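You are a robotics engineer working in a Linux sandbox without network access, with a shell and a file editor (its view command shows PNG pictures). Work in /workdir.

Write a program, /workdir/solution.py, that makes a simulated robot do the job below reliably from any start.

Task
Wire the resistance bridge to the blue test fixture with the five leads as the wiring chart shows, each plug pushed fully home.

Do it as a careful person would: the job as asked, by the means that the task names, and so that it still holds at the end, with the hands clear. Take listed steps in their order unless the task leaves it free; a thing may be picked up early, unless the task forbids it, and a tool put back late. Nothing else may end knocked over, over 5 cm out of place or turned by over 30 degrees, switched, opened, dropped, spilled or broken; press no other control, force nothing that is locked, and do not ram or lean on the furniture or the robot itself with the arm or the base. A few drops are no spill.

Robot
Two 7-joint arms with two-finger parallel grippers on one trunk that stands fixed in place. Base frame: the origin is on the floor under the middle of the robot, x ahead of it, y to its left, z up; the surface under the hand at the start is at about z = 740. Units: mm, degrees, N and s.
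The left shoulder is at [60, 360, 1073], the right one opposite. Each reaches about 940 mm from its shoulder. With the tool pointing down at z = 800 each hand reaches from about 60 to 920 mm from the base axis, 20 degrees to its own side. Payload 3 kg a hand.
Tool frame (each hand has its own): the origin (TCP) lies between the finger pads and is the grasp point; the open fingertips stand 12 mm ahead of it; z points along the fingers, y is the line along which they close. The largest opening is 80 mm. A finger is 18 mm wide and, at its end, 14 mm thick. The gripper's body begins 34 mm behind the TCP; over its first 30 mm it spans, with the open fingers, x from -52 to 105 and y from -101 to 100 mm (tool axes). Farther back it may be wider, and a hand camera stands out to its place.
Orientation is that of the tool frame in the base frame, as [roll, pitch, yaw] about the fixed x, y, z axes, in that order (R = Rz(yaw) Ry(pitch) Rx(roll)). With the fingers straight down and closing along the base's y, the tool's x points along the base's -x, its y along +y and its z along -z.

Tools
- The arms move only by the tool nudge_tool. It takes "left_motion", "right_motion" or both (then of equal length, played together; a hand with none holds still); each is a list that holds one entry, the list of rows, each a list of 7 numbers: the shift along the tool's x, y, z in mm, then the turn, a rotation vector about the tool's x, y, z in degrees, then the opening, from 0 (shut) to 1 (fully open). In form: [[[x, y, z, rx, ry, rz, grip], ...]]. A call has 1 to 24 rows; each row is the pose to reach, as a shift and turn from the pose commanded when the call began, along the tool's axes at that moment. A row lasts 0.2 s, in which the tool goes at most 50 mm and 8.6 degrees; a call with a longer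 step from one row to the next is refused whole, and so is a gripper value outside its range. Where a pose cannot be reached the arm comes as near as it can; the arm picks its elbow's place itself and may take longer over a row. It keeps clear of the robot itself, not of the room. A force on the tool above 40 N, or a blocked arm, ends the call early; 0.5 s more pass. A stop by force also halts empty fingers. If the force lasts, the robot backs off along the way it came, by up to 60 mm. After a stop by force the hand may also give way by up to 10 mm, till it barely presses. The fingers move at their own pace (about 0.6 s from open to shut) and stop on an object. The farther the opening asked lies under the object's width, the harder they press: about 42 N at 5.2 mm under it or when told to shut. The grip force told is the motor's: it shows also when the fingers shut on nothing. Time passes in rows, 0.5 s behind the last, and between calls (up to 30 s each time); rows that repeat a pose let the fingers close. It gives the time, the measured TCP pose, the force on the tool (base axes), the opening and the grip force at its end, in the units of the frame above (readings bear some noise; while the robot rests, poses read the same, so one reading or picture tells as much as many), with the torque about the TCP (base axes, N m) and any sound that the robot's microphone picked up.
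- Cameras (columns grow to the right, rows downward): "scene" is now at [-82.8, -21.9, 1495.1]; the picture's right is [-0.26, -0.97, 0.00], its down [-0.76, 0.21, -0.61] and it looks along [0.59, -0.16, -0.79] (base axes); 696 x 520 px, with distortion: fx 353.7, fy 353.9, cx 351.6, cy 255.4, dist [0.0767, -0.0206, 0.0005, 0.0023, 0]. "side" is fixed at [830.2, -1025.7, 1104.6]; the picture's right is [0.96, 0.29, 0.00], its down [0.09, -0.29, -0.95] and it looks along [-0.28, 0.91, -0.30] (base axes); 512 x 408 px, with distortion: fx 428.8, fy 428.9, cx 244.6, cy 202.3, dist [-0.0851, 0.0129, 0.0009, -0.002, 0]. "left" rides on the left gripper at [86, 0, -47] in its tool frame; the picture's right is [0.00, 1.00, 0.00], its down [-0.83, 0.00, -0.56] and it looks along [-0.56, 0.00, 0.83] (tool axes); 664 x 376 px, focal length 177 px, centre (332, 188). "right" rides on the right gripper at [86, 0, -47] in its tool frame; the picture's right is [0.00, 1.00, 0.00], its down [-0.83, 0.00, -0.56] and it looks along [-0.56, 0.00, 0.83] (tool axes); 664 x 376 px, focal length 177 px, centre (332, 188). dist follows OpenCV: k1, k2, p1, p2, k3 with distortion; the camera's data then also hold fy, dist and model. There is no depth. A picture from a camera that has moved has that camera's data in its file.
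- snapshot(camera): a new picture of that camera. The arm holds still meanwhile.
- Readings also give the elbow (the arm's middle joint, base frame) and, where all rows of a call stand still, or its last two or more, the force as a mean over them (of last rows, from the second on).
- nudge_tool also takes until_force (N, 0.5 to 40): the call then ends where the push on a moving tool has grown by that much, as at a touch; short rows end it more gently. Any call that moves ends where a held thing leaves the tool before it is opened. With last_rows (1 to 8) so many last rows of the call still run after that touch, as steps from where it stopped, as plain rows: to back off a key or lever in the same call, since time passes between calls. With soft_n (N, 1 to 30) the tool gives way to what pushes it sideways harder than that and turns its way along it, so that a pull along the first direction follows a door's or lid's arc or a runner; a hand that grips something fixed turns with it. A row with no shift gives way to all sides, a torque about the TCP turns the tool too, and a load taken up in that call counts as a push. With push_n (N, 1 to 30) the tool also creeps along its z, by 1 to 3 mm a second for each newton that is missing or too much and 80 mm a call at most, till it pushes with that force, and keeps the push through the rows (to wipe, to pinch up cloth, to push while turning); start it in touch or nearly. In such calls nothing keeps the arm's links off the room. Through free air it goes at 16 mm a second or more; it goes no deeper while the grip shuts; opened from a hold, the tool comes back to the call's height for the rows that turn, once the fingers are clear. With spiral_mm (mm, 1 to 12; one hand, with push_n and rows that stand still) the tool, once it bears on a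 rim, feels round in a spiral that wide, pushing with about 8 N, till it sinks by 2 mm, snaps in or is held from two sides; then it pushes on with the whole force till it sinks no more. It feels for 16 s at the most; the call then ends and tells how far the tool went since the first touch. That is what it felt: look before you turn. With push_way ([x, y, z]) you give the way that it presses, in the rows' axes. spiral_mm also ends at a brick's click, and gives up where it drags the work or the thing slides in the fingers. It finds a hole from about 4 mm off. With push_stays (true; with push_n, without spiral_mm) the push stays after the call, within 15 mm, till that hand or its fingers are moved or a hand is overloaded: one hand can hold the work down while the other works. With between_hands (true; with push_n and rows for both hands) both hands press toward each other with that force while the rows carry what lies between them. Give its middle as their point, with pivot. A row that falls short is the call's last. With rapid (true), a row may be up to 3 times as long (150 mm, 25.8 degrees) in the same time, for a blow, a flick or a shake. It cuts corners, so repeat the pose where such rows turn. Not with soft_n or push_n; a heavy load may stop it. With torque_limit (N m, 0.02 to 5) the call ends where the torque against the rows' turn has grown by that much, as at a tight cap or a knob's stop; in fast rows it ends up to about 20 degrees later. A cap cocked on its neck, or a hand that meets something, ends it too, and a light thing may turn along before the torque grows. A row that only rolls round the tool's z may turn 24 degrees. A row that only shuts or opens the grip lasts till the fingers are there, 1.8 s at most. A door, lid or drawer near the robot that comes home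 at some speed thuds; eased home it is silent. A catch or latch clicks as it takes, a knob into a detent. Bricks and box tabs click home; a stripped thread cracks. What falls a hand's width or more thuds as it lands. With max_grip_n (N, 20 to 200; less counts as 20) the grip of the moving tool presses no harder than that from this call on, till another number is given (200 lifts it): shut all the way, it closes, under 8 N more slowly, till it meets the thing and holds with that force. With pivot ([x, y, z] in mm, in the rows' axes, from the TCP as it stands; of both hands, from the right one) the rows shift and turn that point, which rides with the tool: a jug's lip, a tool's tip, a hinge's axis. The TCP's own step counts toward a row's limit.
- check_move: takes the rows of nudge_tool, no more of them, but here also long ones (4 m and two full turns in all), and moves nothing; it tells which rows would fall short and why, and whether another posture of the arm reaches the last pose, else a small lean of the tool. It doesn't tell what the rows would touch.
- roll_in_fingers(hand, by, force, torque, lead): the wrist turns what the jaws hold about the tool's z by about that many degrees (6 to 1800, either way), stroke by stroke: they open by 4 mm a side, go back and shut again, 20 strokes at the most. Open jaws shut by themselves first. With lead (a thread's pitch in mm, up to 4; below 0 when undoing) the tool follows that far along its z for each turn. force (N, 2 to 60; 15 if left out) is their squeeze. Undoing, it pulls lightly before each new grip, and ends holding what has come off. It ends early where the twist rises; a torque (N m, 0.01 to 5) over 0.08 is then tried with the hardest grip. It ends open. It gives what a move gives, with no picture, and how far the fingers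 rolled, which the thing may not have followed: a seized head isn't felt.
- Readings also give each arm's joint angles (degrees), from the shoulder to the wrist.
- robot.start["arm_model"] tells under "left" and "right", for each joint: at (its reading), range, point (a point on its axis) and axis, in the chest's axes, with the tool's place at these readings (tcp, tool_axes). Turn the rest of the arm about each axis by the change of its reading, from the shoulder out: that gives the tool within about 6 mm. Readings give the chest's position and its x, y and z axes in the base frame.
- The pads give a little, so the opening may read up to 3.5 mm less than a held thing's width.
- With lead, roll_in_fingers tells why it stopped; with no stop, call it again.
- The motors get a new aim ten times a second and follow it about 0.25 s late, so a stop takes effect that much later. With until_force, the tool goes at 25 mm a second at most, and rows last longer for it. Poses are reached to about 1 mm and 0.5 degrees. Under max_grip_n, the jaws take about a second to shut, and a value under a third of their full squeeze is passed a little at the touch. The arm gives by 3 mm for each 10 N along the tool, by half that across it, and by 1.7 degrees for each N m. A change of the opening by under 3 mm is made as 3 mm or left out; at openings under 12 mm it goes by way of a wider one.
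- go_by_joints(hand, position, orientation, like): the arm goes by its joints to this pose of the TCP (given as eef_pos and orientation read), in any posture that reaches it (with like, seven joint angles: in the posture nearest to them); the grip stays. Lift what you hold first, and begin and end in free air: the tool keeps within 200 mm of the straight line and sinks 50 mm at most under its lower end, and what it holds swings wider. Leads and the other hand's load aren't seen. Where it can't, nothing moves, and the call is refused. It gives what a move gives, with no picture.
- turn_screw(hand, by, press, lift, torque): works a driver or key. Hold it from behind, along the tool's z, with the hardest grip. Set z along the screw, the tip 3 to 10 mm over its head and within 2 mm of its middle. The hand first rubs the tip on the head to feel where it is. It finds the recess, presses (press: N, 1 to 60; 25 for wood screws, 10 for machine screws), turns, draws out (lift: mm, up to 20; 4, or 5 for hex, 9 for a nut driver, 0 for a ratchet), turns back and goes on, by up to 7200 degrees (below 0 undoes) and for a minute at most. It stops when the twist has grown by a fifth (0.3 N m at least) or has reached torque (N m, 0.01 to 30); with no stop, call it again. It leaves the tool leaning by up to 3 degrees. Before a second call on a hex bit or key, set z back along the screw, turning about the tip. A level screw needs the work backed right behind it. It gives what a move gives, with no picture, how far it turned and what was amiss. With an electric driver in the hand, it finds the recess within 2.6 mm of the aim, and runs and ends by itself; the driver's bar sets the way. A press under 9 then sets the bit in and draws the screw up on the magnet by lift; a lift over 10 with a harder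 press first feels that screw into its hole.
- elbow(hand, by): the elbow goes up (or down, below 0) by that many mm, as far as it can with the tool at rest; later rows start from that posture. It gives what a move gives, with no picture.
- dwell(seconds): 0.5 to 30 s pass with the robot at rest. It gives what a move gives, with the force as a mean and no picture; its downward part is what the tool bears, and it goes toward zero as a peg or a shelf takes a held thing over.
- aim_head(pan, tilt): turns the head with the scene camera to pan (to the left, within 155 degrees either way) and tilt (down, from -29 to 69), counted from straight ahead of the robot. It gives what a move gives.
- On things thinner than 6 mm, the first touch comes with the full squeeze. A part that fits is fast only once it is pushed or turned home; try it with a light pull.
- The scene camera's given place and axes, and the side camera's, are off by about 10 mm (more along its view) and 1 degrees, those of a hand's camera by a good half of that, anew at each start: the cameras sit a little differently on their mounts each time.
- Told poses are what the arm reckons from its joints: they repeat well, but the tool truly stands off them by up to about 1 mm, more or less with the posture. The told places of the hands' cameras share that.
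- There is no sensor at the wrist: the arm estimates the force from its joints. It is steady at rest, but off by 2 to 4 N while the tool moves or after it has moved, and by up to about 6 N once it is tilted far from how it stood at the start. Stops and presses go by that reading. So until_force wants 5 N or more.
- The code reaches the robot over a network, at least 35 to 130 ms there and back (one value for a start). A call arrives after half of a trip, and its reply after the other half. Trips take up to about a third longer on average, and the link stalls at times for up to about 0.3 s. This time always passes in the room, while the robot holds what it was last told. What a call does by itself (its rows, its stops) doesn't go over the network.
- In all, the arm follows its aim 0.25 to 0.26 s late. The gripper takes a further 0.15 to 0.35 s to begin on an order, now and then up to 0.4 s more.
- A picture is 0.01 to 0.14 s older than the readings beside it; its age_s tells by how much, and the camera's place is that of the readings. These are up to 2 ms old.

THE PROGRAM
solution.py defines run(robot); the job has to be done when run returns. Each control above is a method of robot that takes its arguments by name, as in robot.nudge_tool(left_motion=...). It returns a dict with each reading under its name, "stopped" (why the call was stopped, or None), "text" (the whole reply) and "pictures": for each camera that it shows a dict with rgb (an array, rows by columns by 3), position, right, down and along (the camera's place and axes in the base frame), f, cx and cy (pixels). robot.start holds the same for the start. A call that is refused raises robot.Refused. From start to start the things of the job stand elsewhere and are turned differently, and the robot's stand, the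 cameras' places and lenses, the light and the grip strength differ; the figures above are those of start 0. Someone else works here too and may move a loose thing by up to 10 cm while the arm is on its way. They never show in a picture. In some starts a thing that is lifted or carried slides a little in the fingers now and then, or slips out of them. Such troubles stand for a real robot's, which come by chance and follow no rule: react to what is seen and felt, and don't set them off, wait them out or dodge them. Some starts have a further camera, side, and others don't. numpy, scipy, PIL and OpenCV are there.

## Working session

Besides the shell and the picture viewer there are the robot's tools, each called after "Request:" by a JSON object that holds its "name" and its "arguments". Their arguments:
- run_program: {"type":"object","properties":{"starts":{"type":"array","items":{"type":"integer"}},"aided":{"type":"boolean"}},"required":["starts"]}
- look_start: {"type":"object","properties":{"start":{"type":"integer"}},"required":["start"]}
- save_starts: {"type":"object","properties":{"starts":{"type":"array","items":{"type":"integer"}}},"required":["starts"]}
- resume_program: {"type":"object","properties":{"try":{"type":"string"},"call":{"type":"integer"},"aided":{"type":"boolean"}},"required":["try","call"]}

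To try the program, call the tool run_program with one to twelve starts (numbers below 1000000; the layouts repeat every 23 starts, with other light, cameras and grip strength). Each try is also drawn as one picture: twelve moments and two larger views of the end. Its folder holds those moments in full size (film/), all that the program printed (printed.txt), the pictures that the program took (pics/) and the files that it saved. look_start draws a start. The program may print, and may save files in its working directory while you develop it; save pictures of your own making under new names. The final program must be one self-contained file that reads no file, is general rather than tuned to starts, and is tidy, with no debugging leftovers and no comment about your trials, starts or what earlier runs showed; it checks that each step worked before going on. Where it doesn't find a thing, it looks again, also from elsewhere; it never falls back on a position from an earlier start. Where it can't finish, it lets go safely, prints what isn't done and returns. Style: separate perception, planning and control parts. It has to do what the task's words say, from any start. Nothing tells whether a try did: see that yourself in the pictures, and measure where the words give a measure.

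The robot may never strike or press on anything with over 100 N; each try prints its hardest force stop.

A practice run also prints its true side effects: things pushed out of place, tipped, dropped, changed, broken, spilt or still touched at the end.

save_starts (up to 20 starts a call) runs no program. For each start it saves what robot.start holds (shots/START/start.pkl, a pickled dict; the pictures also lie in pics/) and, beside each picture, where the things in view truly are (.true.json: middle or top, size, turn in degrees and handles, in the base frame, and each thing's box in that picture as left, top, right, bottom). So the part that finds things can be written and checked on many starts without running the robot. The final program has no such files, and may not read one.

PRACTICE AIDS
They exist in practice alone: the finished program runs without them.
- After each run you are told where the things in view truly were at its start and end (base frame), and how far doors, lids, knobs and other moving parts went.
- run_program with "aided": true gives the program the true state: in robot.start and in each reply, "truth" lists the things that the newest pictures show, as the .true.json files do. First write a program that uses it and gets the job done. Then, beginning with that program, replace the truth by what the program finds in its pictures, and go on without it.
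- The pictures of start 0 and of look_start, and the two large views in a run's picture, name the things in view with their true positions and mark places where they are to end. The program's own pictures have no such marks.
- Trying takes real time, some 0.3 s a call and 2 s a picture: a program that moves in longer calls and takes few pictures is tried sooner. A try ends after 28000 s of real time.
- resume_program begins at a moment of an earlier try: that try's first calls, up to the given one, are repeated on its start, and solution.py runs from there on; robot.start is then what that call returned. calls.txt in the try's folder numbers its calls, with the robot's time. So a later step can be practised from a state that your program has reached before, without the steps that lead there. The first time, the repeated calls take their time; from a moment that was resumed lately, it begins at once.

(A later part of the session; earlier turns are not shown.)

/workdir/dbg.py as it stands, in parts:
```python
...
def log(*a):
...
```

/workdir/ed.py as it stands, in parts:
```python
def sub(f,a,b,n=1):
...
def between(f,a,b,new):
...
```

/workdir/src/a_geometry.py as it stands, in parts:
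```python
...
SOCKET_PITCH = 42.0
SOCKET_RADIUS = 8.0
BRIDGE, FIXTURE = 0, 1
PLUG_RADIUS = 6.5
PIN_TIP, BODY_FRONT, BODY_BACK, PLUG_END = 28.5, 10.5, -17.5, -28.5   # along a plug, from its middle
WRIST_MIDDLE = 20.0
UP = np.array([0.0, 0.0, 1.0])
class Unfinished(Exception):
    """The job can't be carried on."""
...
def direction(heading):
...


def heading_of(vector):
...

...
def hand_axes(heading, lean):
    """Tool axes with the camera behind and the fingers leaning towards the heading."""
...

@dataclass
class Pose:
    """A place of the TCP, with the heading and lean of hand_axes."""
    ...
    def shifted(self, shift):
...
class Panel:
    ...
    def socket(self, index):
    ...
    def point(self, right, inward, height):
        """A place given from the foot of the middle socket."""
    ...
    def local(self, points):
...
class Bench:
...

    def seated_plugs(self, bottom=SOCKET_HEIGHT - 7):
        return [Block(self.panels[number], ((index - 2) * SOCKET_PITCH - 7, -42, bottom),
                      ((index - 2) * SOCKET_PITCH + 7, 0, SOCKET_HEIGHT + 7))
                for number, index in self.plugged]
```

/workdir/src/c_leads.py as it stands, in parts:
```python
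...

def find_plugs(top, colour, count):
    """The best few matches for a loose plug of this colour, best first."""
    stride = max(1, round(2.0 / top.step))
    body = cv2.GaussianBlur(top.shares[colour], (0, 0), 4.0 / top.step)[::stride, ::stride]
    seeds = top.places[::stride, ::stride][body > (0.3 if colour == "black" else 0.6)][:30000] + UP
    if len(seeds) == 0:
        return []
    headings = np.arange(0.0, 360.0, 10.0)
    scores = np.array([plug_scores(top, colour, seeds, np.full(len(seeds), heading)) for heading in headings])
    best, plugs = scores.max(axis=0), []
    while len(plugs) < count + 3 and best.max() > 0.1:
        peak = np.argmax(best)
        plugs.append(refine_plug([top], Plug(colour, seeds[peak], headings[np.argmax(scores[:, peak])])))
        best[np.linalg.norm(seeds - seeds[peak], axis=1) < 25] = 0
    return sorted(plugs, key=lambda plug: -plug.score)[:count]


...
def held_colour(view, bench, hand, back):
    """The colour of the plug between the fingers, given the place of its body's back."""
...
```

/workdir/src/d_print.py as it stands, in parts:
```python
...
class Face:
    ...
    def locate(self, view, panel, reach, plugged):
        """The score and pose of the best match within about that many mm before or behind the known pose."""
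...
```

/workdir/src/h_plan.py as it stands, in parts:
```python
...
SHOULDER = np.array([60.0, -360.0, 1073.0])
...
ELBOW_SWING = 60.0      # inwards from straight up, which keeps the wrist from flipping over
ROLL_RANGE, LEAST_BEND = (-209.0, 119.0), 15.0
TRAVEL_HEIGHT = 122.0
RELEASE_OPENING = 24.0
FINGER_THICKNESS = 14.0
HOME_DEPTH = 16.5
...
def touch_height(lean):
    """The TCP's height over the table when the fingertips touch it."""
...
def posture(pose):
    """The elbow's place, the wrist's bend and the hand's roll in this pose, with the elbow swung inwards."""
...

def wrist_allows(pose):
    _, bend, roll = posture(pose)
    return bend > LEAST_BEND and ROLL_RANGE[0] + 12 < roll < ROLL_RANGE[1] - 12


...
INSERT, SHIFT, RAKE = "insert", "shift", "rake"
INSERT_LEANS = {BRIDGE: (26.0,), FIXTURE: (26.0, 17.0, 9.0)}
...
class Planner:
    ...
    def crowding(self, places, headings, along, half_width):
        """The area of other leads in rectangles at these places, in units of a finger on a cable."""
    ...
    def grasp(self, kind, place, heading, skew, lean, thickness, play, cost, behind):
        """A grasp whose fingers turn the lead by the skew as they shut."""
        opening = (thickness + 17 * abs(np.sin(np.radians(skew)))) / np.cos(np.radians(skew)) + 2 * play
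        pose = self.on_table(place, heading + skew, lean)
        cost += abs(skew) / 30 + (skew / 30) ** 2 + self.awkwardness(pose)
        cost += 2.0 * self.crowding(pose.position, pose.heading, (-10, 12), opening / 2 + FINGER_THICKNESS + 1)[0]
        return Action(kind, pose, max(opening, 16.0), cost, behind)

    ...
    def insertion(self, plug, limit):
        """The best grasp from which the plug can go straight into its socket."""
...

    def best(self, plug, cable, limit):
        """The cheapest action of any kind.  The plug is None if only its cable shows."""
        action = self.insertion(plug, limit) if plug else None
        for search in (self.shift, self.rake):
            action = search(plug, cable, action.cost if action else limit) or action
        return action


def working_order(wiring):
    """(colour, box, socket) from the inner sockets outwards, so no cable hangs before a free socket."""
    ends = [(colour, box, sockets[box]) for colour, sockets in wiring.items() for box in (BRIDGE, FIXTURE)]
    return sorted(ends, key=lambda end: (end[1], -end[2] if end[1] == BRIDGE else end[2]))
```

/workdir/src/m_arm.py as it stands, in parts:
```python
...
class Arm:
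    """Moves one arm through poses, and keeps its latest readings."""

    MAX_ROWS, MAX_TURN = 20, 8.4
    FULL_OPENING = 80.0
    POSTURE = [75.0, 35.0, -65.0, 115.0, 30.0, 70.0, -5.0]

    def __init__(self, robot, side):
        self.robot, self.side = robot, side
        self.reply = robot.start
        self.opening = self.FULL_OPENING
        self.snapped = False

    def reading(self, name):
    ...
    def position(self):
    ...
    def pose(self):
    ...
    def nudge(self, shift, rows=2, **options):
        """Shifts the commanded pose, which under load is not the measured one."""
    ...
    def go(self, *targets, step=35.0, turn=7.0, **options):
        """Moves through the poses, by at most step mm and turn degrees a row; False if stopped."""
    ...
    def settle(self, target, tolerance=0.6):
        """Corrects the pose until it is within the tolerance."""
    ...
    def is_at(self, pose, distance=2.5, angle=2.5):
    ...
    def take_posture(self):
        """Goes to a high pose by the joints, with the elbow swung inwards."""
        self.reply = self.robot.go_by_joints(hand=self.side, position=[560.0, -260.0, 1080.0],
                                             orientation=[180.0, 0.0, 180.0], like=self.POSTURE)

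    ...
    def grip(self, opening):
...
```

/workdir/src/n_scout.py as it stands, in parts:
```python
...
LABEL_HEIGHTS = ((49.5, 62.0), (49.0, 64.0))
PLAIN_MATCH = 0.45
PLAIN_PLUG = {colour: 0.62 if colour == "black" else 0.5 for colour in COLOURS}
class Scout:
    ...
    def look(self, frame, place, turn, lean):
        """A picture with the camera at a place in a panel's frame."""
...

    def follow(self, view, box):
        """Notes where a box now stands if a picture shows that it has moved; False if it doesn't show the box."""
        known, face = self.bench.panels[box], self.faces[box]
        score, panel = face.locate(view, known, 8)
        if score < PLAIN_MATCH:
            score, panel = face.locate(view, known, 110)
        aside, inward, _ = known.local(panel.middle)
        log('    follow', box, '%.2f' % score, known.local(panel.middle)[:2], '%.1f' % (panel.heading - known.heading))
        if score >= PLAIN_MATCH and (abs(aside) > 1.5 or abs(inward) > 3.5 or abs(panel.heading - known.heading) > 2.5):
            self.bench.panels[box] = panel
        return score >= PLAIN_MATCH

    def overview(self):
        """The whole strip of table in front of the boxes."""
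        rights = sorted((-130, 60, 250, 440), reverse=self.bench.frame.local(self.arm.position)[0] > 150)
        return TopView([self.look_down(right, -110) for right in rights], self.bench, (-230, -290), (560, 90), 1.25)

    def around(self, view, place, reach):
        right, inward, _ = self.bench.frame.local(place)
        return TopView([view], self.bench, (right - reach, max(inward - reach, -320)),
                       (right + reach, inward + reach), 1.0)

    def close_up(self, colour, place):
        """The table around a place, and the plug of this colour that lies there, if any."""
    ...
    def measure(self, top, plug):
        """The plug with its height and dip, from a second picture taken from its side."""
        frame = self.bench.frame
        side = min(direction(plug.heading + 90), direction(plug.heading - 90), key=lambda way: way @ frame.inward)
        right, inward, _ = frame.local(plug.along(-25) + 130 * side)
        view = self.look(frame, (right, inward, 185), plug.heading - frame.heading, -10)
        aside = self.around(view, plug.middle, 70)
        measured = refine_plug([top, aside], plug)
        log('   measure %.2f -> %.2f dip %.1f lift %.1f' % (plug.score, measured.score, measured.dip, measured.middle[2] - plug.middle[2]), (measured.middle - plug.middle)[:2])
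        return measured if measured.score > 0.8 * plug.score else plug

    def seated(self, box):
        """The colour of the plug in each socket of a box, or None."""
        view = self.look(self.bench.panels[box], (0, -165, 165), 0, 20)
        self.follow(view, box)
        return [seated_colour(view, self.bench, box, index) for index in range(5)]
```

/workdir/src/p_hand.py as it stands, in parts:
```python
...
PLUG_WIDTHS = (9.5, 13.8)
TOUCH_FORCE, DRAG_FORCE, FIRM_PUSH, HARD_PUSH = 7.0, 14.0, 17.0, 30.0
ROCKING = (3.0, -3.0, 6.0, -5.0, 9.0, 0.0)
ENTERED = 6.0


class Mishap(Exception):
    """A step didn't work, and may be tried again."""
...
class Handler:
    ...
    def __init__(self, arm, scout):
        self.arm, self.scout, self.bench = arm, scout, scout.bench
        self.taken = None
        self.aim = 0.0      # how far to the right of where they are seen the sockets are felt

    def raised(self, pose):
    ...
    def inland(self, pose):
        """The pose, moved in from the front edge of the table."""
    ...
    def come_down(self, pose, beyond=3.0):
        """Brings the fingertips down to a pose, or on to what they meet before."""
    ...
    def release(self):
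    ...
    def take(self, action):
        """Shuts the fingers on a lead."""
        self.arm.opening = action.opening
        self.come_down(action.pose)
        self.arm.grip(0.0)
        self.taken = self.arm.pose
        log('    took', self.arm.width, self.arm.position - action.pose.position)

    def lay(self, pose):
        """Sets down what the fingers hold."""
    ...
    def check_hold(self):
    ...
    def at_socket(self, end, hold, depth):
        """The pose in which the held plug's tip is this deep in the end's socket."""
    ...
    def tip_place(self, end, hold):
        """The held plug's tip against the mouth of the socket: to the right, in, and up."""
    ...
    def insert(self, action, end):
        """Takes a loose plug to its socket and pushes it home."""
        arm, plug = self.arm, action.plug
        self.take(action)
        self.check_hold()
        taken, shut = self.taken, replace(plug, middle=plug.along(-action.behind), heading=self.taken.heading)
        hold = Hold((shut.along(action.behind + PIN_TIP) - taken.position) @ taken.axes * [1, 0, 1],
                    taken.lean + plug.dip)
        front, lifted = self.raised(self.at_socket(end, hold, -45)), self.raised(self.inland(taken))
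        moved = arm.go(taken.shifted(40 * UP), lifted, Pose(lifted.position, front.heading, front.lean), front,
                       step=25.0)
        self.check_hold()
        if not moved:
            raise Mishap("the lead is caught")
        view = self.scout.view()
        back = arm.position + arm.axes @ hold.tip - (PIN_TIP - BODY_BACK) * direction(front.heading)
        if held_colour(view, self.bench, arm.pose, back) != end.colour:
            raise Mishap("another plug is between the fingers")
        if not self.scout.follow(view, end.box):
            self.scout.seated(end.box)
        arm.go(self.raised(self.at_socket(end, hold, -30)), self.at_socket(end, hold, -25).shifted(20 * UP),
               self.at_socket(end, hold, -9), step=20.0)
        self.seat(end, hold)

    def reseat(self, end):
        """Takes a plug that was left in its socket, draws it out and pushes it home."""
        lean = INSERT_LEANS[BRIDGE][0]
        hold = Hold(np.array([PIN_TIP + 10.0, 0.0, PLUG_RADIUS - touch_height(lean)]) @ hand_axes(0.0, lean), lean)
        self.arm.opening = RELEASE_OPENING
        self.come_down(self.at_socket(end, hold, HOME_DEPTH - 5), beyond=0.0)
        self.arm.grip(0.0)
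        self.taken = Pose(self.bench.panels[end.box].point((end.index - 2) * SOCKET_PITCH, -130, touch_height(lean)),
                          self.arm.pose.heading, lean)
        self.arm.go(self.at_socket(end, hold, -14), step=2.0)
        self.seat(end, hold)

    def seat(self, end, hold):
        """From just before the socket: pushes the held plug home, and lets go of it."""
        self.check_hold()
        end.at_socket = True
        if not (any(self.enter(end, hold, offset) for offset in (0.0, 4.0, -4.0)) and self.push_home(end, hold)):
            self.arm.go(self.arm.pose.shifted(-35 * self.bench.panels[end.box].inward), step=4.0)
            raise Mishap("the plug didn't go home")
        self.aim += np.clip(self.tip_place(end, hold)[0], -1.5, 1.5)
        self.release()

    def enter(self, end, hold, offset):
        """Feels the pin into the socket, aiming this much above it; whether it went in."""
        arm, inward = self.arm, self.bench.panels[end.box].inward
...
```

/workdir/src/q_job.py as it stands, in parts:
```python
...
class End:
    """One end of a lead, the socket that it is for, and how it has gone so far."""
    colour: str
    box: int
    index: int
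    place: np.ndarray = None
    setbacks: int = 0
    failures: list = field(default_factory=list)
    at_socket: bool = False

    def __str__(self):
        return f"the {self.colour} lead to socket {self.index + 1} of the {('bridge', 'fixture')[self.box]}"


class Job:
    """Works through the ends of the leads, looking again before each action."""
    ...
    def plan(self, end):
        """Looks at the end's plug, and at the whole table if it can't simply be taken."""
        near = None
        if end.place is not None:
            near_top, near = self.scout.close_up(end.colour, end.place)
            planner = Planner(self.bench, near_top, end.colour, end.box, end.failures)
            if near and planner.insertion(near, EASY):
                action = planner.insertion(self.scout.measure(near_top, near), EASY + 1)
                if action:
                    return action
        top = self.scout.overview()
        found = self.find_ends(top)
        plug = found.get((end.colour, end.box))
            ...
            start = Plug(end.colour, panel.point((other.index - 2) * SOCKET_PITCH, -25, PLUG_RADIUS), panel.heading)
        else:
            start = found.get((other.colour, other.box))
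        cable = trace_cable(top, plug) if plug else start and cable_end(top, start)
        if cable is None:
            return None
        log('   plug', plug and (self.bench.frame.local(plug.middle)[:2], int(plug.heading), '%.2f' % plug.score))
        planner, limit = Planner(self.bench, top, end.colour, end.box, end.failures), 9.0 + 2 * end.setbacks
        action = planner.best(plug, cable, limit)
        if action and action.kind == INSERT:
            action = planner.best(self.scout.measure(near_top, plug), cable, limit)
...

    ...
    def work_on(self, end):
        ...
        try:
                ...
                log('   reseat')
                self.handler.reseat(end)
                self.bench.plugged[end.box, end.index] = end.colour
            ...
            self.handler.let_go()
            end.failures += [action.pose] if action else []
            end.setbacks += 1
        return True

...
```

```bash
cd /workdir; python - <<'E'
from ed import *
# posture
sub('m_arm.py','POSTURE = [75.0, 35.0, -65.0, 115.0, 30.0, 70.0, -5.0]','POSTURE = [-55.0, -60.0, 75.0, 135.0, 60.0, 75.0, -25.0]')
sub('m_arm.py','[560.0, -260.0, 1080.0]','[470.0, -280.0, 1070.0]')
sub('h_plan.py','''def wrist_allows(pose):
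    _, bend, roll = posture(pose)
    return bend > LEAST_BEND and ROLL_RANGE[0] + 12 < roll < ROLL_RANGE[1] - 12''','''def joints_allow(pose):
    elbow, bend, roll = posture(pose)
    return (heading_of(elbow - SHOULDER) > LEAST_ELBOW_HEADING and bend > LEAST_BEND
            and ROLL_RANGE[0] + 12 < roll < ROLL_RANGE[1] - 12)''')
sub('h_plan.py','wrist_allows(pose)','joints_allow(pose)')
sub('h_plan.py','ROLL_RANGE, LEAST_BEND = (-209.0, 119.0), 15.0','ROLL_RANGE, LEAST_BEND, LEAST_ELBOW_HEADING = (-209.0, 119.0), 15.0, 18.0')
sub('h_plan.py','''    return sorted(ends, key=lambda end: (end[1], -end[2] if end[1] == BRIDGE else end[2]))''','''    return sorted(ends, key=lambda end: (4 - end[2] if end[1] == BRIDGE else end[2], end[1]))''')
sub('h_plan.py','''        cost += 2.0 * self.crowding(pose.position, pose.heading, (-10, 12), opening / 2 + FINGER_THICKNESS + 1)[0]
''','''        crowding = self.crowding(pose.position, pose.heading, (-10, 12), opening / 2 + FINGER_THICKNESS + 1)[0]
        cost += (3.0 if kind == INSERT else 2.0) * crowding
''')
sub('h_plan.py','''    def best(self, plug, cable, limit):
        """The cheapest action of any kind.  The plug is None if only its cable shows."""
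        action = self.insertion(plug, limit) if plug else None
''','''    def best(self, plug, cable, limit, may_insert=True):
        """The cheapest action of any kind.  The plug is None if only its cable shows."""
        action = self.insertion(plug, limit) if plug and may_insert else None
''')
# geometry
sub('a_geometry.py','''    def seated_plugs(self''','''    def plugged_sockets(self, box):
        return [index for number, index in self.plugged if number == box]

    def seated_plugs(self''')
# resting plug
sub('c_leads.py','''def find_plugs(top, colour, count):''','''def resting(plug, table):
    """A plug's pose from two views, brought in line with how a plug can lie.

    Its shadow and its drooping cable make the back of a plug look low, most of all a black one.
    """
    bias, doubt = (6.0, 3.5) if plug.colour == "black" else (1.8, 2.2)
    dip = plug.dip + bias if abs(plug.dip + bias) > doubt else 0.0
    height = table + PLUG_RADIUS + (BODY_FRONT if dip > 0 else BODY_BACK) * np.sin(np.radians(dip))
    on_cable = plug.middle[2] > height + 2.8
    return replace(plug, middle=plug.middle if on_cable else np.append(plug.middle[:2], height), dip=dip)


def find_plugs(top, colour, count):''')
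sub('n_scout.py','return measured if measured.score > 0.8 * plug.score else plug','return resting(measured, self.bench.table) if measured.score > 0.8 * plug.score else plug')
between('n_scout.py','    def follow(self, view, box):','    def overview(self):','''    def follow(self, view, box):
        """Notes where a picture shows a box to stand; gives how far it has moved, or None if it isn't seen."""
        known, face, plugged = self.bench.panels[box], self.faces[box], self.bench.plugged_sockets(box)
        score, panel = face.locate(view, known, 8, plugged)
        if score < SURE_MATCH:
            score, panel = max((score, panel), face.locate(view, known, 110, plugged), key=lambda pair: pair[0])
        aside, inward, _ = known.local(panel.middle)
        log('    follow', box, '%.2f' % score, known.local(panel.middle)[:2], '%.1f' % (panel.heading - known.heading))
        if score < PLAIN_MATCH:
            return None
        if abs(aside) > 1.5 or abs(inward) > 3.0 or abs(panel.heading - known.heading) > 2.0:
            self.bench.panels[box] = panel
        return np.hypot(aside, inward)

    def face_box(self, box):
        """A picture of a box's panel from in front, wherever the box now stands."""
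        for attempt in range(5):
            place = ((0, -165, 165), (0, -250, 190), (-90, -220, 180), (90, -220, 180), (0, -165, 165))[attempt]
            if self.follow(self.look(self.bench.panels[box], place, 0, 20), box) is not None:
                break
        return None

''')
between('n_scout.py','    def face_box(self, box):','    def overview(self):','''    def face_box(self, box):
        """A picture of a box's panel from in front, wherever the box now stands."""
        places = [FRONT_VIEW] + list(FURTHER_VIEWS)
        for _ in range(8):
            view = self.look(self.bench.panels[box], places[0], 0, 20)
            moved = self.follow(view, box)
            if moved is not None and moved < FAR_MOVE and places[0] == FRONT_VIEW:
                return view
            places = places[1:] + places[:1] if moved is None else [FRONT_VIEW] + list(FURTHER_VIEWS)
        raise Unfinished(f"the {BOX_NAMES[box]} wasn't found again")

''')
sub('n_scout.py','PLAIN_MATCH = 0.45','''FRONT_VIEW, FURTHER_VIEWS = (0, -165, 165), ((0, -250, 190), (-100, -220, 180), (100, -220, 180))
PLAIN_MATCH, SURE_MATCH, FAR_MOVE = 0.55, 0.66, 12.0''')
sub('n_scout.py','''        view = self.look(self.bench.panels[box], (0, -165, 165), 0, 20)
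        self.follow(view, box)
''','''        view = self.face_box(box)
''')
sub('a_geometry.py','BRIDGE, FIXTURE = 0, 1\n','BRIDGE, FIXTURE = 0, 1\nBOX_NAMES = ("bridge", "fixture")\n')
sub('q_job.py',"{('bridge', 'fixture')[self.box]}","{BOX_NAMES[self.box]}")

# handler
sub('p_hand.py','''TOUCH_FORCE, DRAG_FORCE, FIRM_PUSH, HARD_PUSH = 7.0, 14.0, 17.0, 30.0
ROCKING = (3.0, -3.0, 6.0, -5.0, 9.0, 0.0)
ENTERED = 6.0
''','''TOUCH_FORCE, DRAG_FORCE, FIRM_PUSH, HARD_PUSH = 7.0, 14.0, 17.0, 26.0
ROCKING = (0.0, 2.5, -2.5, 5.0, -5.0, 0.0)
ENTERED = 4.0
''')
sub('p_hand.py','''@dataclass
class Hold:''','''class Hemmed(Mishap):
    """Another lead keeps the fingers from getting a good hold of the plug."""


@dataclass
class Hold:''')
sub('p_hand.py','''        self.come_down(action.pose)
        self.arm.grip(0.0)
        self.taken = self.arm.pose
''','''        self.come_down(action.pose)
        if action.kind == INSERT and self.arm.position[2] > action.pose.position[2] + 2.5:
            raise Hemmed("a finger stands on another lead")
        self.arm.grip(0.0)
        self.taken = self.arm.pose
''')
between('p_hand.py','        front, lifted = self.raised(self.at_socket',None,'''        front, lifted = self.raised(self.at_socket(end, hold, -45)), self.raised(self.inland(taken))
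        moved = (arm.go(taken.shifted(40 * UP), lifted, step=5.0, until_force=DRAG_FORCE)
                 and arm.go(Pose(lifted.position, front.heading, front.lean), front, step=25.0))
        self.check_hold()
        if not moved:
            raise Mishap("the lead is caught")
        view = self.scout.view()
        back = arm.position + arm.axes @ hold.tip - (PIN_TIP - BODY_BACK) * direction(front.heading)
        if held_colour(view, self.bench, arm.pose, back) != end.colour:
            raise Mishap("another plug is between the fingers")
        moved = self.scout.follow(view, end.box)
        if moved is None or moved > FAR_MOVE:
            self.scout.face_box(end.box)
        arm.go(self.raised(self.at_socket(end, hold, -30)), step=20.0)
        end.at_socket = True
        if not arm.go(self.at_socket(end, hold, -25).shifted(20 * UP), self.at_socket(end, hold, -9),
                      step=5.0, until_force=DRAG_FORCE):
            raise Mishap("the way to the socket is blocked")
        self.check_hold()
        if not any(self.enter(end, hold, offset) for offset in (0.0, 4.0, -4.0)):
            self.withdraw(end)
            raise Mishap("the pin didn't find the socket")
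        self.push_home(end, hold)

    def reseat(self, end, depth):
        """Takes a new hold of a plug that is this deep in its socket, and pushes it home."""
        lean = INSERT_LEANS[BRIDGE][0]
        hold = Hold(np.array([PIN_TIP + 10.0, 0.0, PLUG_RADIUS - touch_height(lean)]) @ hand_axes(0.0, lean), lean)
        self.arm.opening = RELEASE_OPENING
        self.come_down(self.at_socket(end, hold, depth), beyond=0.0)
        self.arm.settle(self.at_socket(end, hold, depth), tolerance=0.4)
        self.rest_force, self.arm.snapped = self.arm.force, False
        self.arm.grip(0.0)
        self.taken = Pose(self.bench.panels[end.box].point((end.index - 2) * SOCKET_PITCH, -130, touch_height(lean)),
                          self.arm.pose.heading, lean)
        self.check_hold()
        self.push_home(end, hold)

    def withdraw(self, end):
        """Draws the plug back from the panel, or leaves it in its socket if that holds it."""
        back = self.arm.pose.shifted(-35 * self.bench.panels[end.box].inward)
        if not self.arm.go(back, step=2.0, until_force=TOUCH_FORCE + 2):
            log('    left in', self.arm.position - back.position)
            self.release()

    def enter(self, end, hold, offset):
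        """Feels the pin into the socket, aiming this much above it; whether it went in."""
        arm, inward = self.arm, self.bench.panels[end.box].inward
        before = self.at_socket(end, hold, -9).shifted(offset * UP)
        arm.settle(before, tolerance=0.4)
        if not arm.is_at(before):
            raise Mishap("the socket is out of reach")
        self.rest_force, arm.snapped = arm.force, False
        arm.go(before.shifted(23 * inward), step=1.5, until_force=TOUCH_FORCE)
        log('    enter', offset, self.tip_place(end, hold), 'aim %.1f' % self.aim, arm.snapped)
        if self.tip_place(end, hold)[1] < ENTERED + 2 and arm.width > PLUG_WIDTHS[0]:
            arm.nudge(np.zeros(3), rows=4, push_n=11.0, spiral_mm=5.0, push_way=[*map(float, inward @ arm.axes)])
            log('    spiral', self.tip_place(end, hold), str(arm.reply['stopped'])[31:50], arm.snapped)
        self.check_hold()
        if self.tip_place(end, hold)[1] < ENTERED and not arm.snapped:
            arm.nudge(-10 * inward)
            return False
        return True

    def push_home(self, end, hold):
        """Pushes an entered plug till it snaps in, and lets go of it.

        A plug that slants in the fingers finds its socket too high or too low, and would wedge.
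        So the hand first turns about the pin by as much, and then rocks if need be.
        """
        arm, panel, tilt = self.arm, self.bench.panels[end.box], 0.0
        aside, _, rise = self.tip_place(end, hold)
        slant = np.degrees(np.clip(rise, -7, 7) / np.linalg.norm(hold.tip)) if abs(rise) > 0.8 else 0.0
        for angle in slant + np.array(ROCKING):
            if not arm.snapped and angle != tilt:
                arm.tilt(angle - tilt, panel.socket(end.index) + 4 * panel.inward)
                log('      rock %.1f' % angle, self.tip_place(end, hold), '%.1f' % arm.pose.lean, 'SNAP' * arm.snapped)
                tilt = angle
            self.press(end, hold, FIRM_PUSH, HOME_DEPTH + 6)
        self.press(end, hold, HARD_PUSH, HOME_DEPTH + 8)
        arm.nudge(-0.2 * max((self.rest_force - arm.force) @ panel.inward - 4, 0) * panel.inward)
        if not arm.snapped:
            self.withdraw(end)
            raise Mishap("the plug didn't go home")
        self.aim += 0.5 * np.clip(aside, -2, 2)
        self.release()

    def press(self, end, hold, force, depth):
        """Pushes in short steps till the plug snaps in, or this force or depth is reached."""
        arm, inward = self.arm, self.bench.panels[end.box].inward
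        while (not arm.snapped and (self.rest_force - arm.force) @ inward < force
               and self.tip_place(end, hold)[1] < depth and arm.nudge(1.2 * inward)):
            log('      push', self.tip_place(end, hold)[[1, 0, 2]], (arm.force - self.rest_force) @ hand_axes(heading_of(inward), 0) * [1, 1, -1], '%.1f' % arm.width, '%.1f %.1f' % (arm.pose.heading - heading_of(inward), arm.pose.lean - hold.lean), 'SNAP' * arm.snapped)
''')
sub('p_hand.py','''        self.taken = None
        self.aim = 0.0''','''        self.taken = self.rest_force = None
        self.aim = 0.0''')
# job
sub('q_job.py','''    at_socket: bool = False
''','''    at_socket: bool = False
    hemmed: bool = False
''')
sub('q_job.py','        if end.place is not None:\n            near_top','        if end.place is not None and not end.hemmed:\n            near_top')
sub('q_job.py','        action = planner.best(plug, cable, limit)\n','        action = planner.best(plug, cable, limit, not end.hemmed)\n        end.hemmed = False\n')
sub('q_job.py','self.handler.reseat(end)','self.handler.reseat(end, HOME_DEPTH - 4)')
sub('q_job.py','''            end.failures += [action.pose] if action else []
''','''            end.failures += [action.pose] if action else []
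            end.hemmed = isinstance(mishap, Hemmed)
''')
E
cat >> dbg2.py <<'E'
_inspect=Job.inspect
def inspect(self):
    _inspect(self)
    for box in (0,1): self.scout.look(self.bench.panels[box],(-35,-45,185),90,-10)
Job.inspect=inspect
E
./mk.sh dbg2.py; python -c "import solution"; sed -i 's/(rock \\S+) \\\[\\S+ (\\S+) \\S+\\\] \\S+/(rock \\S+) \\[\\S+ (\\S+) \\S+ ?\\] \\S+/' sl.sh; cat sl.sh
```

```text
#!/bin/bash
# short log
grep -vE '^      (push|posture)|^    down' runs/$1/log.txt | cut -c1-110 | sed -E 's/the (.*) lead to socket (.) of the (.).* t=/\1 \3\2 t=/; s/array//g; s/ False//; s/ None//; s/  +/ /g; s/\[ /[/g; s/(took [0-9.]+) \[.* (.*)\]/\1 z\2/; s/it sank and bears a/sank/; s/(rock \S+) \[\S+ (\S+) \S+ ?\] \S+/\1:\2/; s/(measure .*) \[.*/\1/; s/s far as the arm can: //; s/beh 10 //; s/ op [0-9]+//; s/ aim .*//; s/[()]//g' | tr '\n' '|' | sed 's/|#/\n#/g; s/| /|/g; s/ |/|/g'; echo
```

Request:
{"name": "run_program", "arguments": {"starts": [92,105,109,95,97,114], "aided": true}}

```text
start 92: the program ran to its end; ended at 1239 s after 787 calls; force stops 0; side effects: none; picture: runs/018_start92/film.png
truly, at the start (base frame, mm): blue test lead middle [515.0, -334.0, 742.0]; blue banana plug middle [340.0, -147.0, 746.0], turned 43.0 degrees; blue banana plug middle [690.0, -522.0, 746.0], turned 43.0 degrees; red test lead middle [503.0, -242.0, 742.0]; red banana plug middle [311.0, -71.0, 746.0], turned 48.0 degrees; red banana plug middle [694.0, -412.0, 746.0], turned 48.0 degrees; black test lead middle [607.0, -281.0, 744.0]; black banana plug middle [436.0, -99.0, 746.0], turned 32.0 degrees; black banana plug middle [799.0, -446.0, 746.0], turned 41.0 degrees; yellow test lead middle [542.0, -223.0, 743.0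]; yellow banana plug middle [347.0, -57.0, 746.0], turned 50.0 degrees; yellow banana plug middle [746.0, -373.0, 747.0], turned 67.0 degrees; green test lead middle [642.0, -186.0, 742.0]; green banana plug middle [471.0, 5.0, 746.0], turned 42.0 degrees; green banana plug middle [813.0, -377.0, 746.0], turned 42.0 degrees; resistance bridge middle [608.0, 11.0, 792.0], turned -45.0 degrees
truly, at the end (base frame, mm): blue test lead middle [546.0, -216.0, 760.0]; blue banana plug middle [576.0, -80.0, 780.0], turned -45.0 degrees; blue banana plug middle [728.0, -226.0, 780.0], turned 129.0 degrees; red test lead middle [516.0, -180.0, 760.0]; red banana plug middle [487.0, 9.0, 780.0], turned -45.0 degrees; red banana plug middle [701.0, -193.0, 780.0], turned 128.0 degrees; black test lead middle [585.0, -268.0, 756.0]; black banana plug middle [606.0, -110.0, 780.0], turned -45.0 degrees; black banana plug middle [753.0, -259.0, 780.0], turned 129.0 degrees; yellow test lead middle [543.0, -231.0, 750.0]; yellow banana plug middle [516.0, -21.0, 780.0], turned -45.0 degrees; yellow banana plug middle [733.0, -343.0, 747.0], turned 84.0 degrees; green test lead middle [585.0, -241.0, 755.0]; green banana plug middle [546.0, -51.0, 780.0], turned -45.0 degrees; green banana plug middle [780.0, -291.0, 780.0], turned 129.0 degrees; resistance bridge middle [608.0, 11.0, 792.0], turned -45.0 degrees
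the black lead to socket 5 of the bridge: the fingers shut on nothing
the black lead to socket 5 of the bridge: a finger stands on another lead
the yellow lead to socket 1 of the fixture: a finger stands on another lead
the yellow lead to socket 1 of the fixture: the fingers shut on nothing
the yellow lead to socket 1 of the fixture: a finger stands on another lead
the yellow lead to socket 1 of the fixture: a finger stands on another lead
the yellow lead to socket 1 of the fixture: the fingers shut on nothing
the yellow lead to socket 1 of the fixture: a finger stands on another lead
the yellow lead to socket 1 of the fixture: the fingers shut on nothing
the yellow lead to socket 1 of the fixture: a finger stands on another lead
the yellow lead to socket 1 of the fixture: the fingers shut on nothing
the yellow lead to socket 1 of the fixture: a finger stands on another lead
the green lead to socket 3 of the bridge: a finger stands on another lead
Not done: the yellow lead to socket 1 of the fixture

start 105: the program ran to its end; ended at 1056 s after 635 calls; force stops 0; side effects: none; picture: runs/018_start105/film.png
truly, at the start (base frame, mm): blue test lead middle [485.0, -138.0, 742.0]; blue banana plug middle [309.0, 49.0, 746.0], turned 43.0 degrees; blue banana plug middle [661.0, -324.0, 746.0], turned 43.0 degrees; red test lead middle [518.0, -111.0, 742.0]; red banana plug middle [340.0, 74.0, 746.0], turned 44.0 degrees; red banana plug middle [696.0, -295.0, 746.0], turned 44.0 degrees; black test lead middle [554.0, -93.0, 742.0]; black banana plug middle [377.0, 93.0, 746.0], turned 44.0 degrees; black banana plug middle [732.0, -278.0, 746.0], turned 44.0 degrees; yellow test lead middle [578.0, -59.0, 742.0]; yellow banana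 plug middle [396.0, 123.0, 746.0], turned 45.0 degrees; yellow banana plug middle [759.0, -240.0, 746.0], turned 45.0 degrees; green test lead middle [671.0, -21.0, 742.0]; green banana plug middle [472.0, 141.0, 746.0], turned 51.0 degrees; green banana plug middle [869.0, -184.0, 746.0], turned 51.0 degrees; resistance bridge middle [608.0, 153.0, 792.0], turned -45.0 degrees
truly, at the end (base frame, mm): blue test lead middle [543.0, -113.0, 764.0]; blue banana plug middle [591.0, 42.0, 780.0], turned -37.0 degrees; blue banana plug middle [698.0, -102.0, 780.0], turned 129.0 degrees; red test lead middle [496.0, -64.0, 759.0]; red banana plug middle [490.0, 117.0, 780.0], turned -37.0 degrees; red banana plug middle [672.0, -69.0, 780.0], turned 129.0 degrees; black test lead middle [567.0, -130.0, 761.0]; black banana plug middle [625.0, 17.0, 780.0], turned -37.0 degrees; black banana plug middle [724.0, -134.0, 780.0], turned 129.0 degrees; yellow test lead middle [520.0, -82.0, 758.0]; yellow banana plug middle [524.0, 92.0, 780.0], turned -37.0 degrees; yellow banana plug middle [646.0, -36.0, 780.0], turned 129.0 degrees; green test lead middle [628.0, -95.0, 750.0]; green banana plug middle [557.0, 67.0, 780.0], turned -36.0 degrees; green banana plug middle [840.0, -179.0, 747.0], turned 56.0 degrees; test fixture middle [766.0, -47.0, 785.0], turned -51.0 degrees
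the green lead to socket 5 of the fixture: the fingers shut on nothing
the green lead to socket 5 of the fixture: the rows must be a list of 1 to 24 entries
the green lead to socket 5 of the fixture: the rows must be a list of 1 to 24 entries
the green lead to socket 5 of the fixture: the lead is caught, or has slipped
the green lead to socket 5 of the fixture: the way down is blocked
the green lead to socket 5 of the fixture: the lead is caught, or has slipped
the green lead to socket 5 of the fixture: the lead is caught, or has slipped
the green lead to socket 5 of the fixture: the fingers shut on nothing
Not done: the green lead to socket 5 of the fixture

start 109: the program ran to its end; ended at 1488 s after 837 calls; force stops 0; side effects: none; picture: runs/018_start109/film.png
truly, at the start (base frame, mm): blue test lead middle [590.0, -299.0, 744.0]; blue banana plug middle [402.0, -142.0, 746.0], turned 29.0 degrees; blue banana plug middle [799.0, -436.0, 746.0], turned 43.0 degrees; red test lead middle [556.0, -251.0, 742.0]; red banana plug middle [379.0, -65.0, 746.0], turned 41.0 degrees; red banana plug middle [726.0, -442.0, 746.0], turned 43.0 degrees; black test lead middle [563.0, -191.0, 742.0]; black banana plug middle [381.0, -9.0, 746.0], turned 45.0 degrees; black banana plug middle [745.0, -371.0, 746.0], turned 46.0 degrees; yellow test lead middle [582.0, -147.0, 742.0]; yellow banana plug middle [391.0, 25.0, 746.0], turned 48.0 degrees; yellow banana plug middle [772.0, -318.0, 746.0], turned 48.0 degrees; green test lead middle [662.0, -71.0, 742.0]; green banana plug middle [509.0, 135.0, 747.0], turned 37.0 degrees; green banana plug middle [814.0, -277.0, 746.0], turned 37.0 degrees; resistance bridge middle [643.0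, 47.0, 792.0], turned -45.0 degrees
truly, at the end (base frame, mm): blue test lead middle [603.0, -203.0, 757.0]; blue banana plug middle [615.0, -37.0, 780.0], turned -48.0 degrees; blue banana plug middle [774.0, -192.0, 780.0], turned 134.0 degrees; red test lead middle [557.0, -133.0, 763.0]; red banana plug middle [531.0, 57.0, 780.0], turned -48.0 degrees; red banana plug middle [744.0, -162.0, 780.0], turned 134.0 degrees; black test lead middle [627.0, -228.0, 757.0]; black banana plug middle [643.0, -68.0, 780.0], turned -48.0 degrees; black banana plug middle [803.0, -222.0, 780.0], turned 134.0 degrees; yellow test lead middle [551.0, -145.0, 756.0]; yellow banana plug middle [560.0, 26.0, 780.0], turned -48.0 degrees; yellow banana plug middle [716.0, -131.0, 780.0], turned 134.0 degrees; green test lead middle [583.0, 18.0, 753.0]; green banana plug middle [587.0, -6.0, 780.0], turned -48.0 degrees; green banana plug middle [696.0, -127.0, 747.0], turned 32.0 degrees; resistance bridge middle [652.0, 53.0, 792.0], turned -48.0 degrees
the yellow lead to socket 2 of the bridge: the plug didn't go home
the red lead to socket 1 of the bridge: the plug didn't go home
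Not done: the green lead to socket 5 of the fixture

start 95: the program ran to its end; ended at 1401 s after 814 calls; force stops 0; side effects: none; picture: runs/018_start95/film.png
truly, at the start (base frame, mm): blue test lead middle [563.0, -154.0, 742.0]; blue banana plug middle [371.0, 15.0, 746.0], turned 49.0 degrees; blue banana plug middle [756.0, -323.0, 746.0], turned 49.0 degrees; red test lead middle [659.0, -172.0, 742.0]; red banana plug middle [464.0, -5.0, 746.0], turned 49.0 degrees; red banana plug middle [853.0, -340.0, 746.0], turned 49.0 degrees; black test lead middle [750.0, -74.0, 742.0]; black banana plug middle [567.0, 106.0, 746.0], turned 45.0 degrees; black banana plug middle [933.0, -254.0, 746.0], turned 45.0 degrees; yellow test lead middle [618.0, -43.0, 742.0]; yellow banana plug middle [430.0, 132.0, 746.0], turned 47.0 degrees; yellow banana plug middle [805.0, -218.0, 746.0], turned 47.0 degrees; green test lead middle [660.0, -14.0, 742.0]; green banana plug middle [486.0, 174.0, 746.0], turned 43.0 degrees; green banana plug middle [834.0, -203.0, 746.0], turned 43.0 degrees; resistance bridge middle [679.0, 153.0, 792.0], turned -45.0 degrees
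truly, at the end (base frame, mm): blue test lead middle [679.0, -115.0, 793.0]; blue banana plug middle [646.0, 66.0, 780.0], turned -47.0 degrees; blue banana plug middle [774.0, -101.0, 780.0], turned 133.0 degrees; red test lead middle [576.0, -38.0, 759.0]; red banana plug middle [561.0, 158.0, 780.0], turned 134.0 degrees; red banana plug middle [745.0, -70.0, 780.0], turned 132.0 degrees; black test lead middle [641.0, -130.0, 756.0]; black banana plug middle [675.0, 36.0, 780.0], turned -47.0 degrees; black banana plug middle [803.0, -132.0, 780.0], turned 133.0 degrees; yellow test lead middle [554.0, -37.0, 758.0]; yellow banana plug middle [589.0, 128.0, 780.0], turned -47.0 degrees; yellow banana plug middle [717.0, -39.0, 780.0], turned 132.0 degrees; green test lead middle [651.0, -97.0, 759.0]; green banana plug middle [618.0, 97.0, 780.0], turned -47.0 degrees; green banana plug middle [830.0, -164.0, 780.0], turned 132.0 degrees; test fixture middle [838.0, -42.0, 785.0], turned -48.0 degrees
the black lead to socket 5 of the bridge: the lead is caught
the yellow lead to socket 1 of the fixture: a finger stands on another lead
the yellow lead to socket 1 of the fixture: a finger stands on another lead
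the yellow lead to socket 1 of the fixture: a finger stands on another lead
the green lead to socket 3 of the bridge: no single plug is between the fingers
the green lead to socket 3 of the bridge: no single plug is between the fingers
the green lead to socket 3 of the bridge: no single plug is between the fingers
the green lead to socket 3 of the bridge: no single plug is between the fingers
the green lead to socket 3 of the bridge: no single plug is between the fingers
the red lead to socket 1 of the bridge: a finger stands on another lead
the green lead to socket 5 of the fixture: the plug didn't go home

start 97: the program ran to its end; ended at 820 s after 503 calls; force stops 0; side effects: none; picture: runs/018_start97/film.png
truly, at the start (base frame, mm): blue test lead middle [585.0, -184.0, 742.0]; blue banana plug middle [397.0, -9.0, 746.0], turned 47.0 degrees; blue banana plug middle [773.0, -358.0, 746.0], turned 47.0 degrees; red test lead middle [631.0, -157.0, 742.0]; red banana plug middle [442.0, 16.0, 746.0], turned 47.0 degrees; red banana plug middle [820.0, -330.0, 746.0], turned 47.0 degrees; black test lead middle [584.0, -72.0, 742.0]; black banana plug middle [400.0, 107.0, 746.0], turned 46.0 degrees; black banana plug middle [767.0, -251.0, 746.0], turned 46.0 degrees; yellow test lead middle [619.0, -27.0, 743.0]; yellow banana plug middle [428.0, 143.0, 746.0], turned 47.0 degrees; yellow banana plug middle [831.0, -166.0, 747.0], turned 70.0 degrees; green test lead middle [697.0, -71.0, 742.0]; green banana plug middle [538.0, 130.0, 746.0], turned 38.0 degrees; green banana plug middle [857.0, -272.0, 746.0], turned 42.0 degrees; resistance bridge middle [679.0, 153.0, 792.0], turned -45.0 degrees
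truly, at the end (base frame, mm): blue test lead middle [600.0, -70.0, 762.0]; blue banana plug middle [646.0, 65.0, 780.0], turned -47.0 degrees; blue banana plug middle [777.0, -85.0, 780.0], turned 126.0 degrees; red test lead middle [573.0, -35.0, 763.0]; red banana plug middle [560.0, 156.0, 780.0], turned -46.0 degrees; red banana plug middle [754.0, -50.0, 780.0], turned 126.0 degrees; black test lead middle [634.0, -119.0, 757.0]; black banana plug middle [676.0, 35.0, 780.0], turned -47.0 degrees; black banana plug middle [801.0, -120.0, 780.0], turned 126.0 degrees; yellow test lead middle [571.0, -41.0, 757.0]; yellow banana plug middle [589.0, 126.0, 780.0], turned -47.0 degrees; yellow banana plug middle [728.0, -17.0, 780.0], turned 126.0 degrees; green test lead middle [642.0, -103.0, 756.0]; green banana plug middle [618.0, 96.0, 780.0], turned -46.0 degrees; green banana plug middle [826.0, -154.0, 780.0], turned 126.0 degrees; test fixture middle [848.0, -34.0, 785.0], turned -54.0 degrees

start 114: the program ran to its end; ended at 1140 s after 720 calls; force stops 0; side effects: none; picture: runs/018_start114/film.png
truly, at the start (base frame, mm): blue test lead middle [578.0, -153.0, 742.0]; blue banana plug middle [394.0, 25.0, 746.0], turned 46.0 degrees; blue banana plug middle [763.0, -332.0, 746.0], turned 46.0 degrees; red test lead middle [599.0, -130.0, 742.0]; red banana plug middle [413.0, 47.0, 746.0], turned 46.0 degrees; red banana plug middle [785.0, -306.0, 746.0], turned 46.0 degrees; black test lead middle [660.0, -139.0, 742.0]; black banana plug middle [476.0, 40.0, 746.0], turned 46.0 degrees; black banana plug middle [843.0, -319.0, 746.0], turned 46.0 degrees; yellow test lead middle [667.0, -86.0, 742.0]; yellow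 banana plug middle [489.0, 99.0, 746.0], turned 44.0 degrees; yellow banana plug middle [845.0, -271.0, 746.0], turned 44.0 degrees; green test lead middle [761.0, -93.0, 742.0]; green banana plug middle [585.0, 93.0, 746.0], turned 43.0 degrees; green banana plug middle [937.0, -280.0, 746.0], turned 43.0 degrees; resistance bridge middle [714.0, 117.0, 792.0], turned -45.0 degrees
truly, at the end (base frame, mm): blue test lead middle [639.0, -125.0, 757.0]; blue banana plug middle [683.0, 26.0, 780.0], turned -45.0 degrees; blue banana plug middle [805.0, -139.0, 780.0], turned 136.0 degrees; red test lead middle [616.0, -89.0, 762.0]; red banana plug middle [594.0, 115.0, 780.0], turned -44.0 degrees; red banana plug middle [774.0, -111.0, 780.0], turned 136.0 degrees; black test lead middle [671.0, -160.0, 755.0]; black banana plug middle [713.0, -3.0, 780.0], turned -45.0 degrees; black banana plug middle [835.0, -168.0, 780.0], turned 136.0 degrees; yellow test lead middle [618.0, -99.0, 758.0]; yellow banana plug middle [623.0, 85.0, 780.0], turned 136.0 degrees; yellow banana plug middle [744.0, -82.0, 780.0], turned 137.0 degrees; green test lead middle [681.0, -138.0, 754.0]; green banana plug middle [653.0, 56.0, 780.0], turned -45.0 degrees; green banana plug middle [866.0, -197.0, 780.0], turned 135.0 degrees; test fixture middle [865.0, -76.0, 785.0], turned -43.0 degrees
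the red lead to socket 2 of the fixture: the fingers shut on nothing
the red lead to socket 2 of the fixture: a finger stands on another lead
the green lead to socket 3 of the bridge: the rows must be a list of 1 to 24 entries
the green lead to socket 3 of the bridge: the rows must be a list of 1 to 24 entries
the green lead to socket 3 of the bridge: the rows must be a list of 1 to 24 entries
the green lead to socket 3 of the bridge: the rows must be a list of 1 to 24 entries
the green lead to socket 3 of the bridge: the rows must be a list of 1 to 24 entries
the green lead to socket 3 of the bridge: the rows must be a list of 1 to 24 entries
the green lead to socket 5 of the fixture: the rows must be a list of 1 to 24 entries
the green lead to socket 5 of the fixture: the fingers shut on nothing
```

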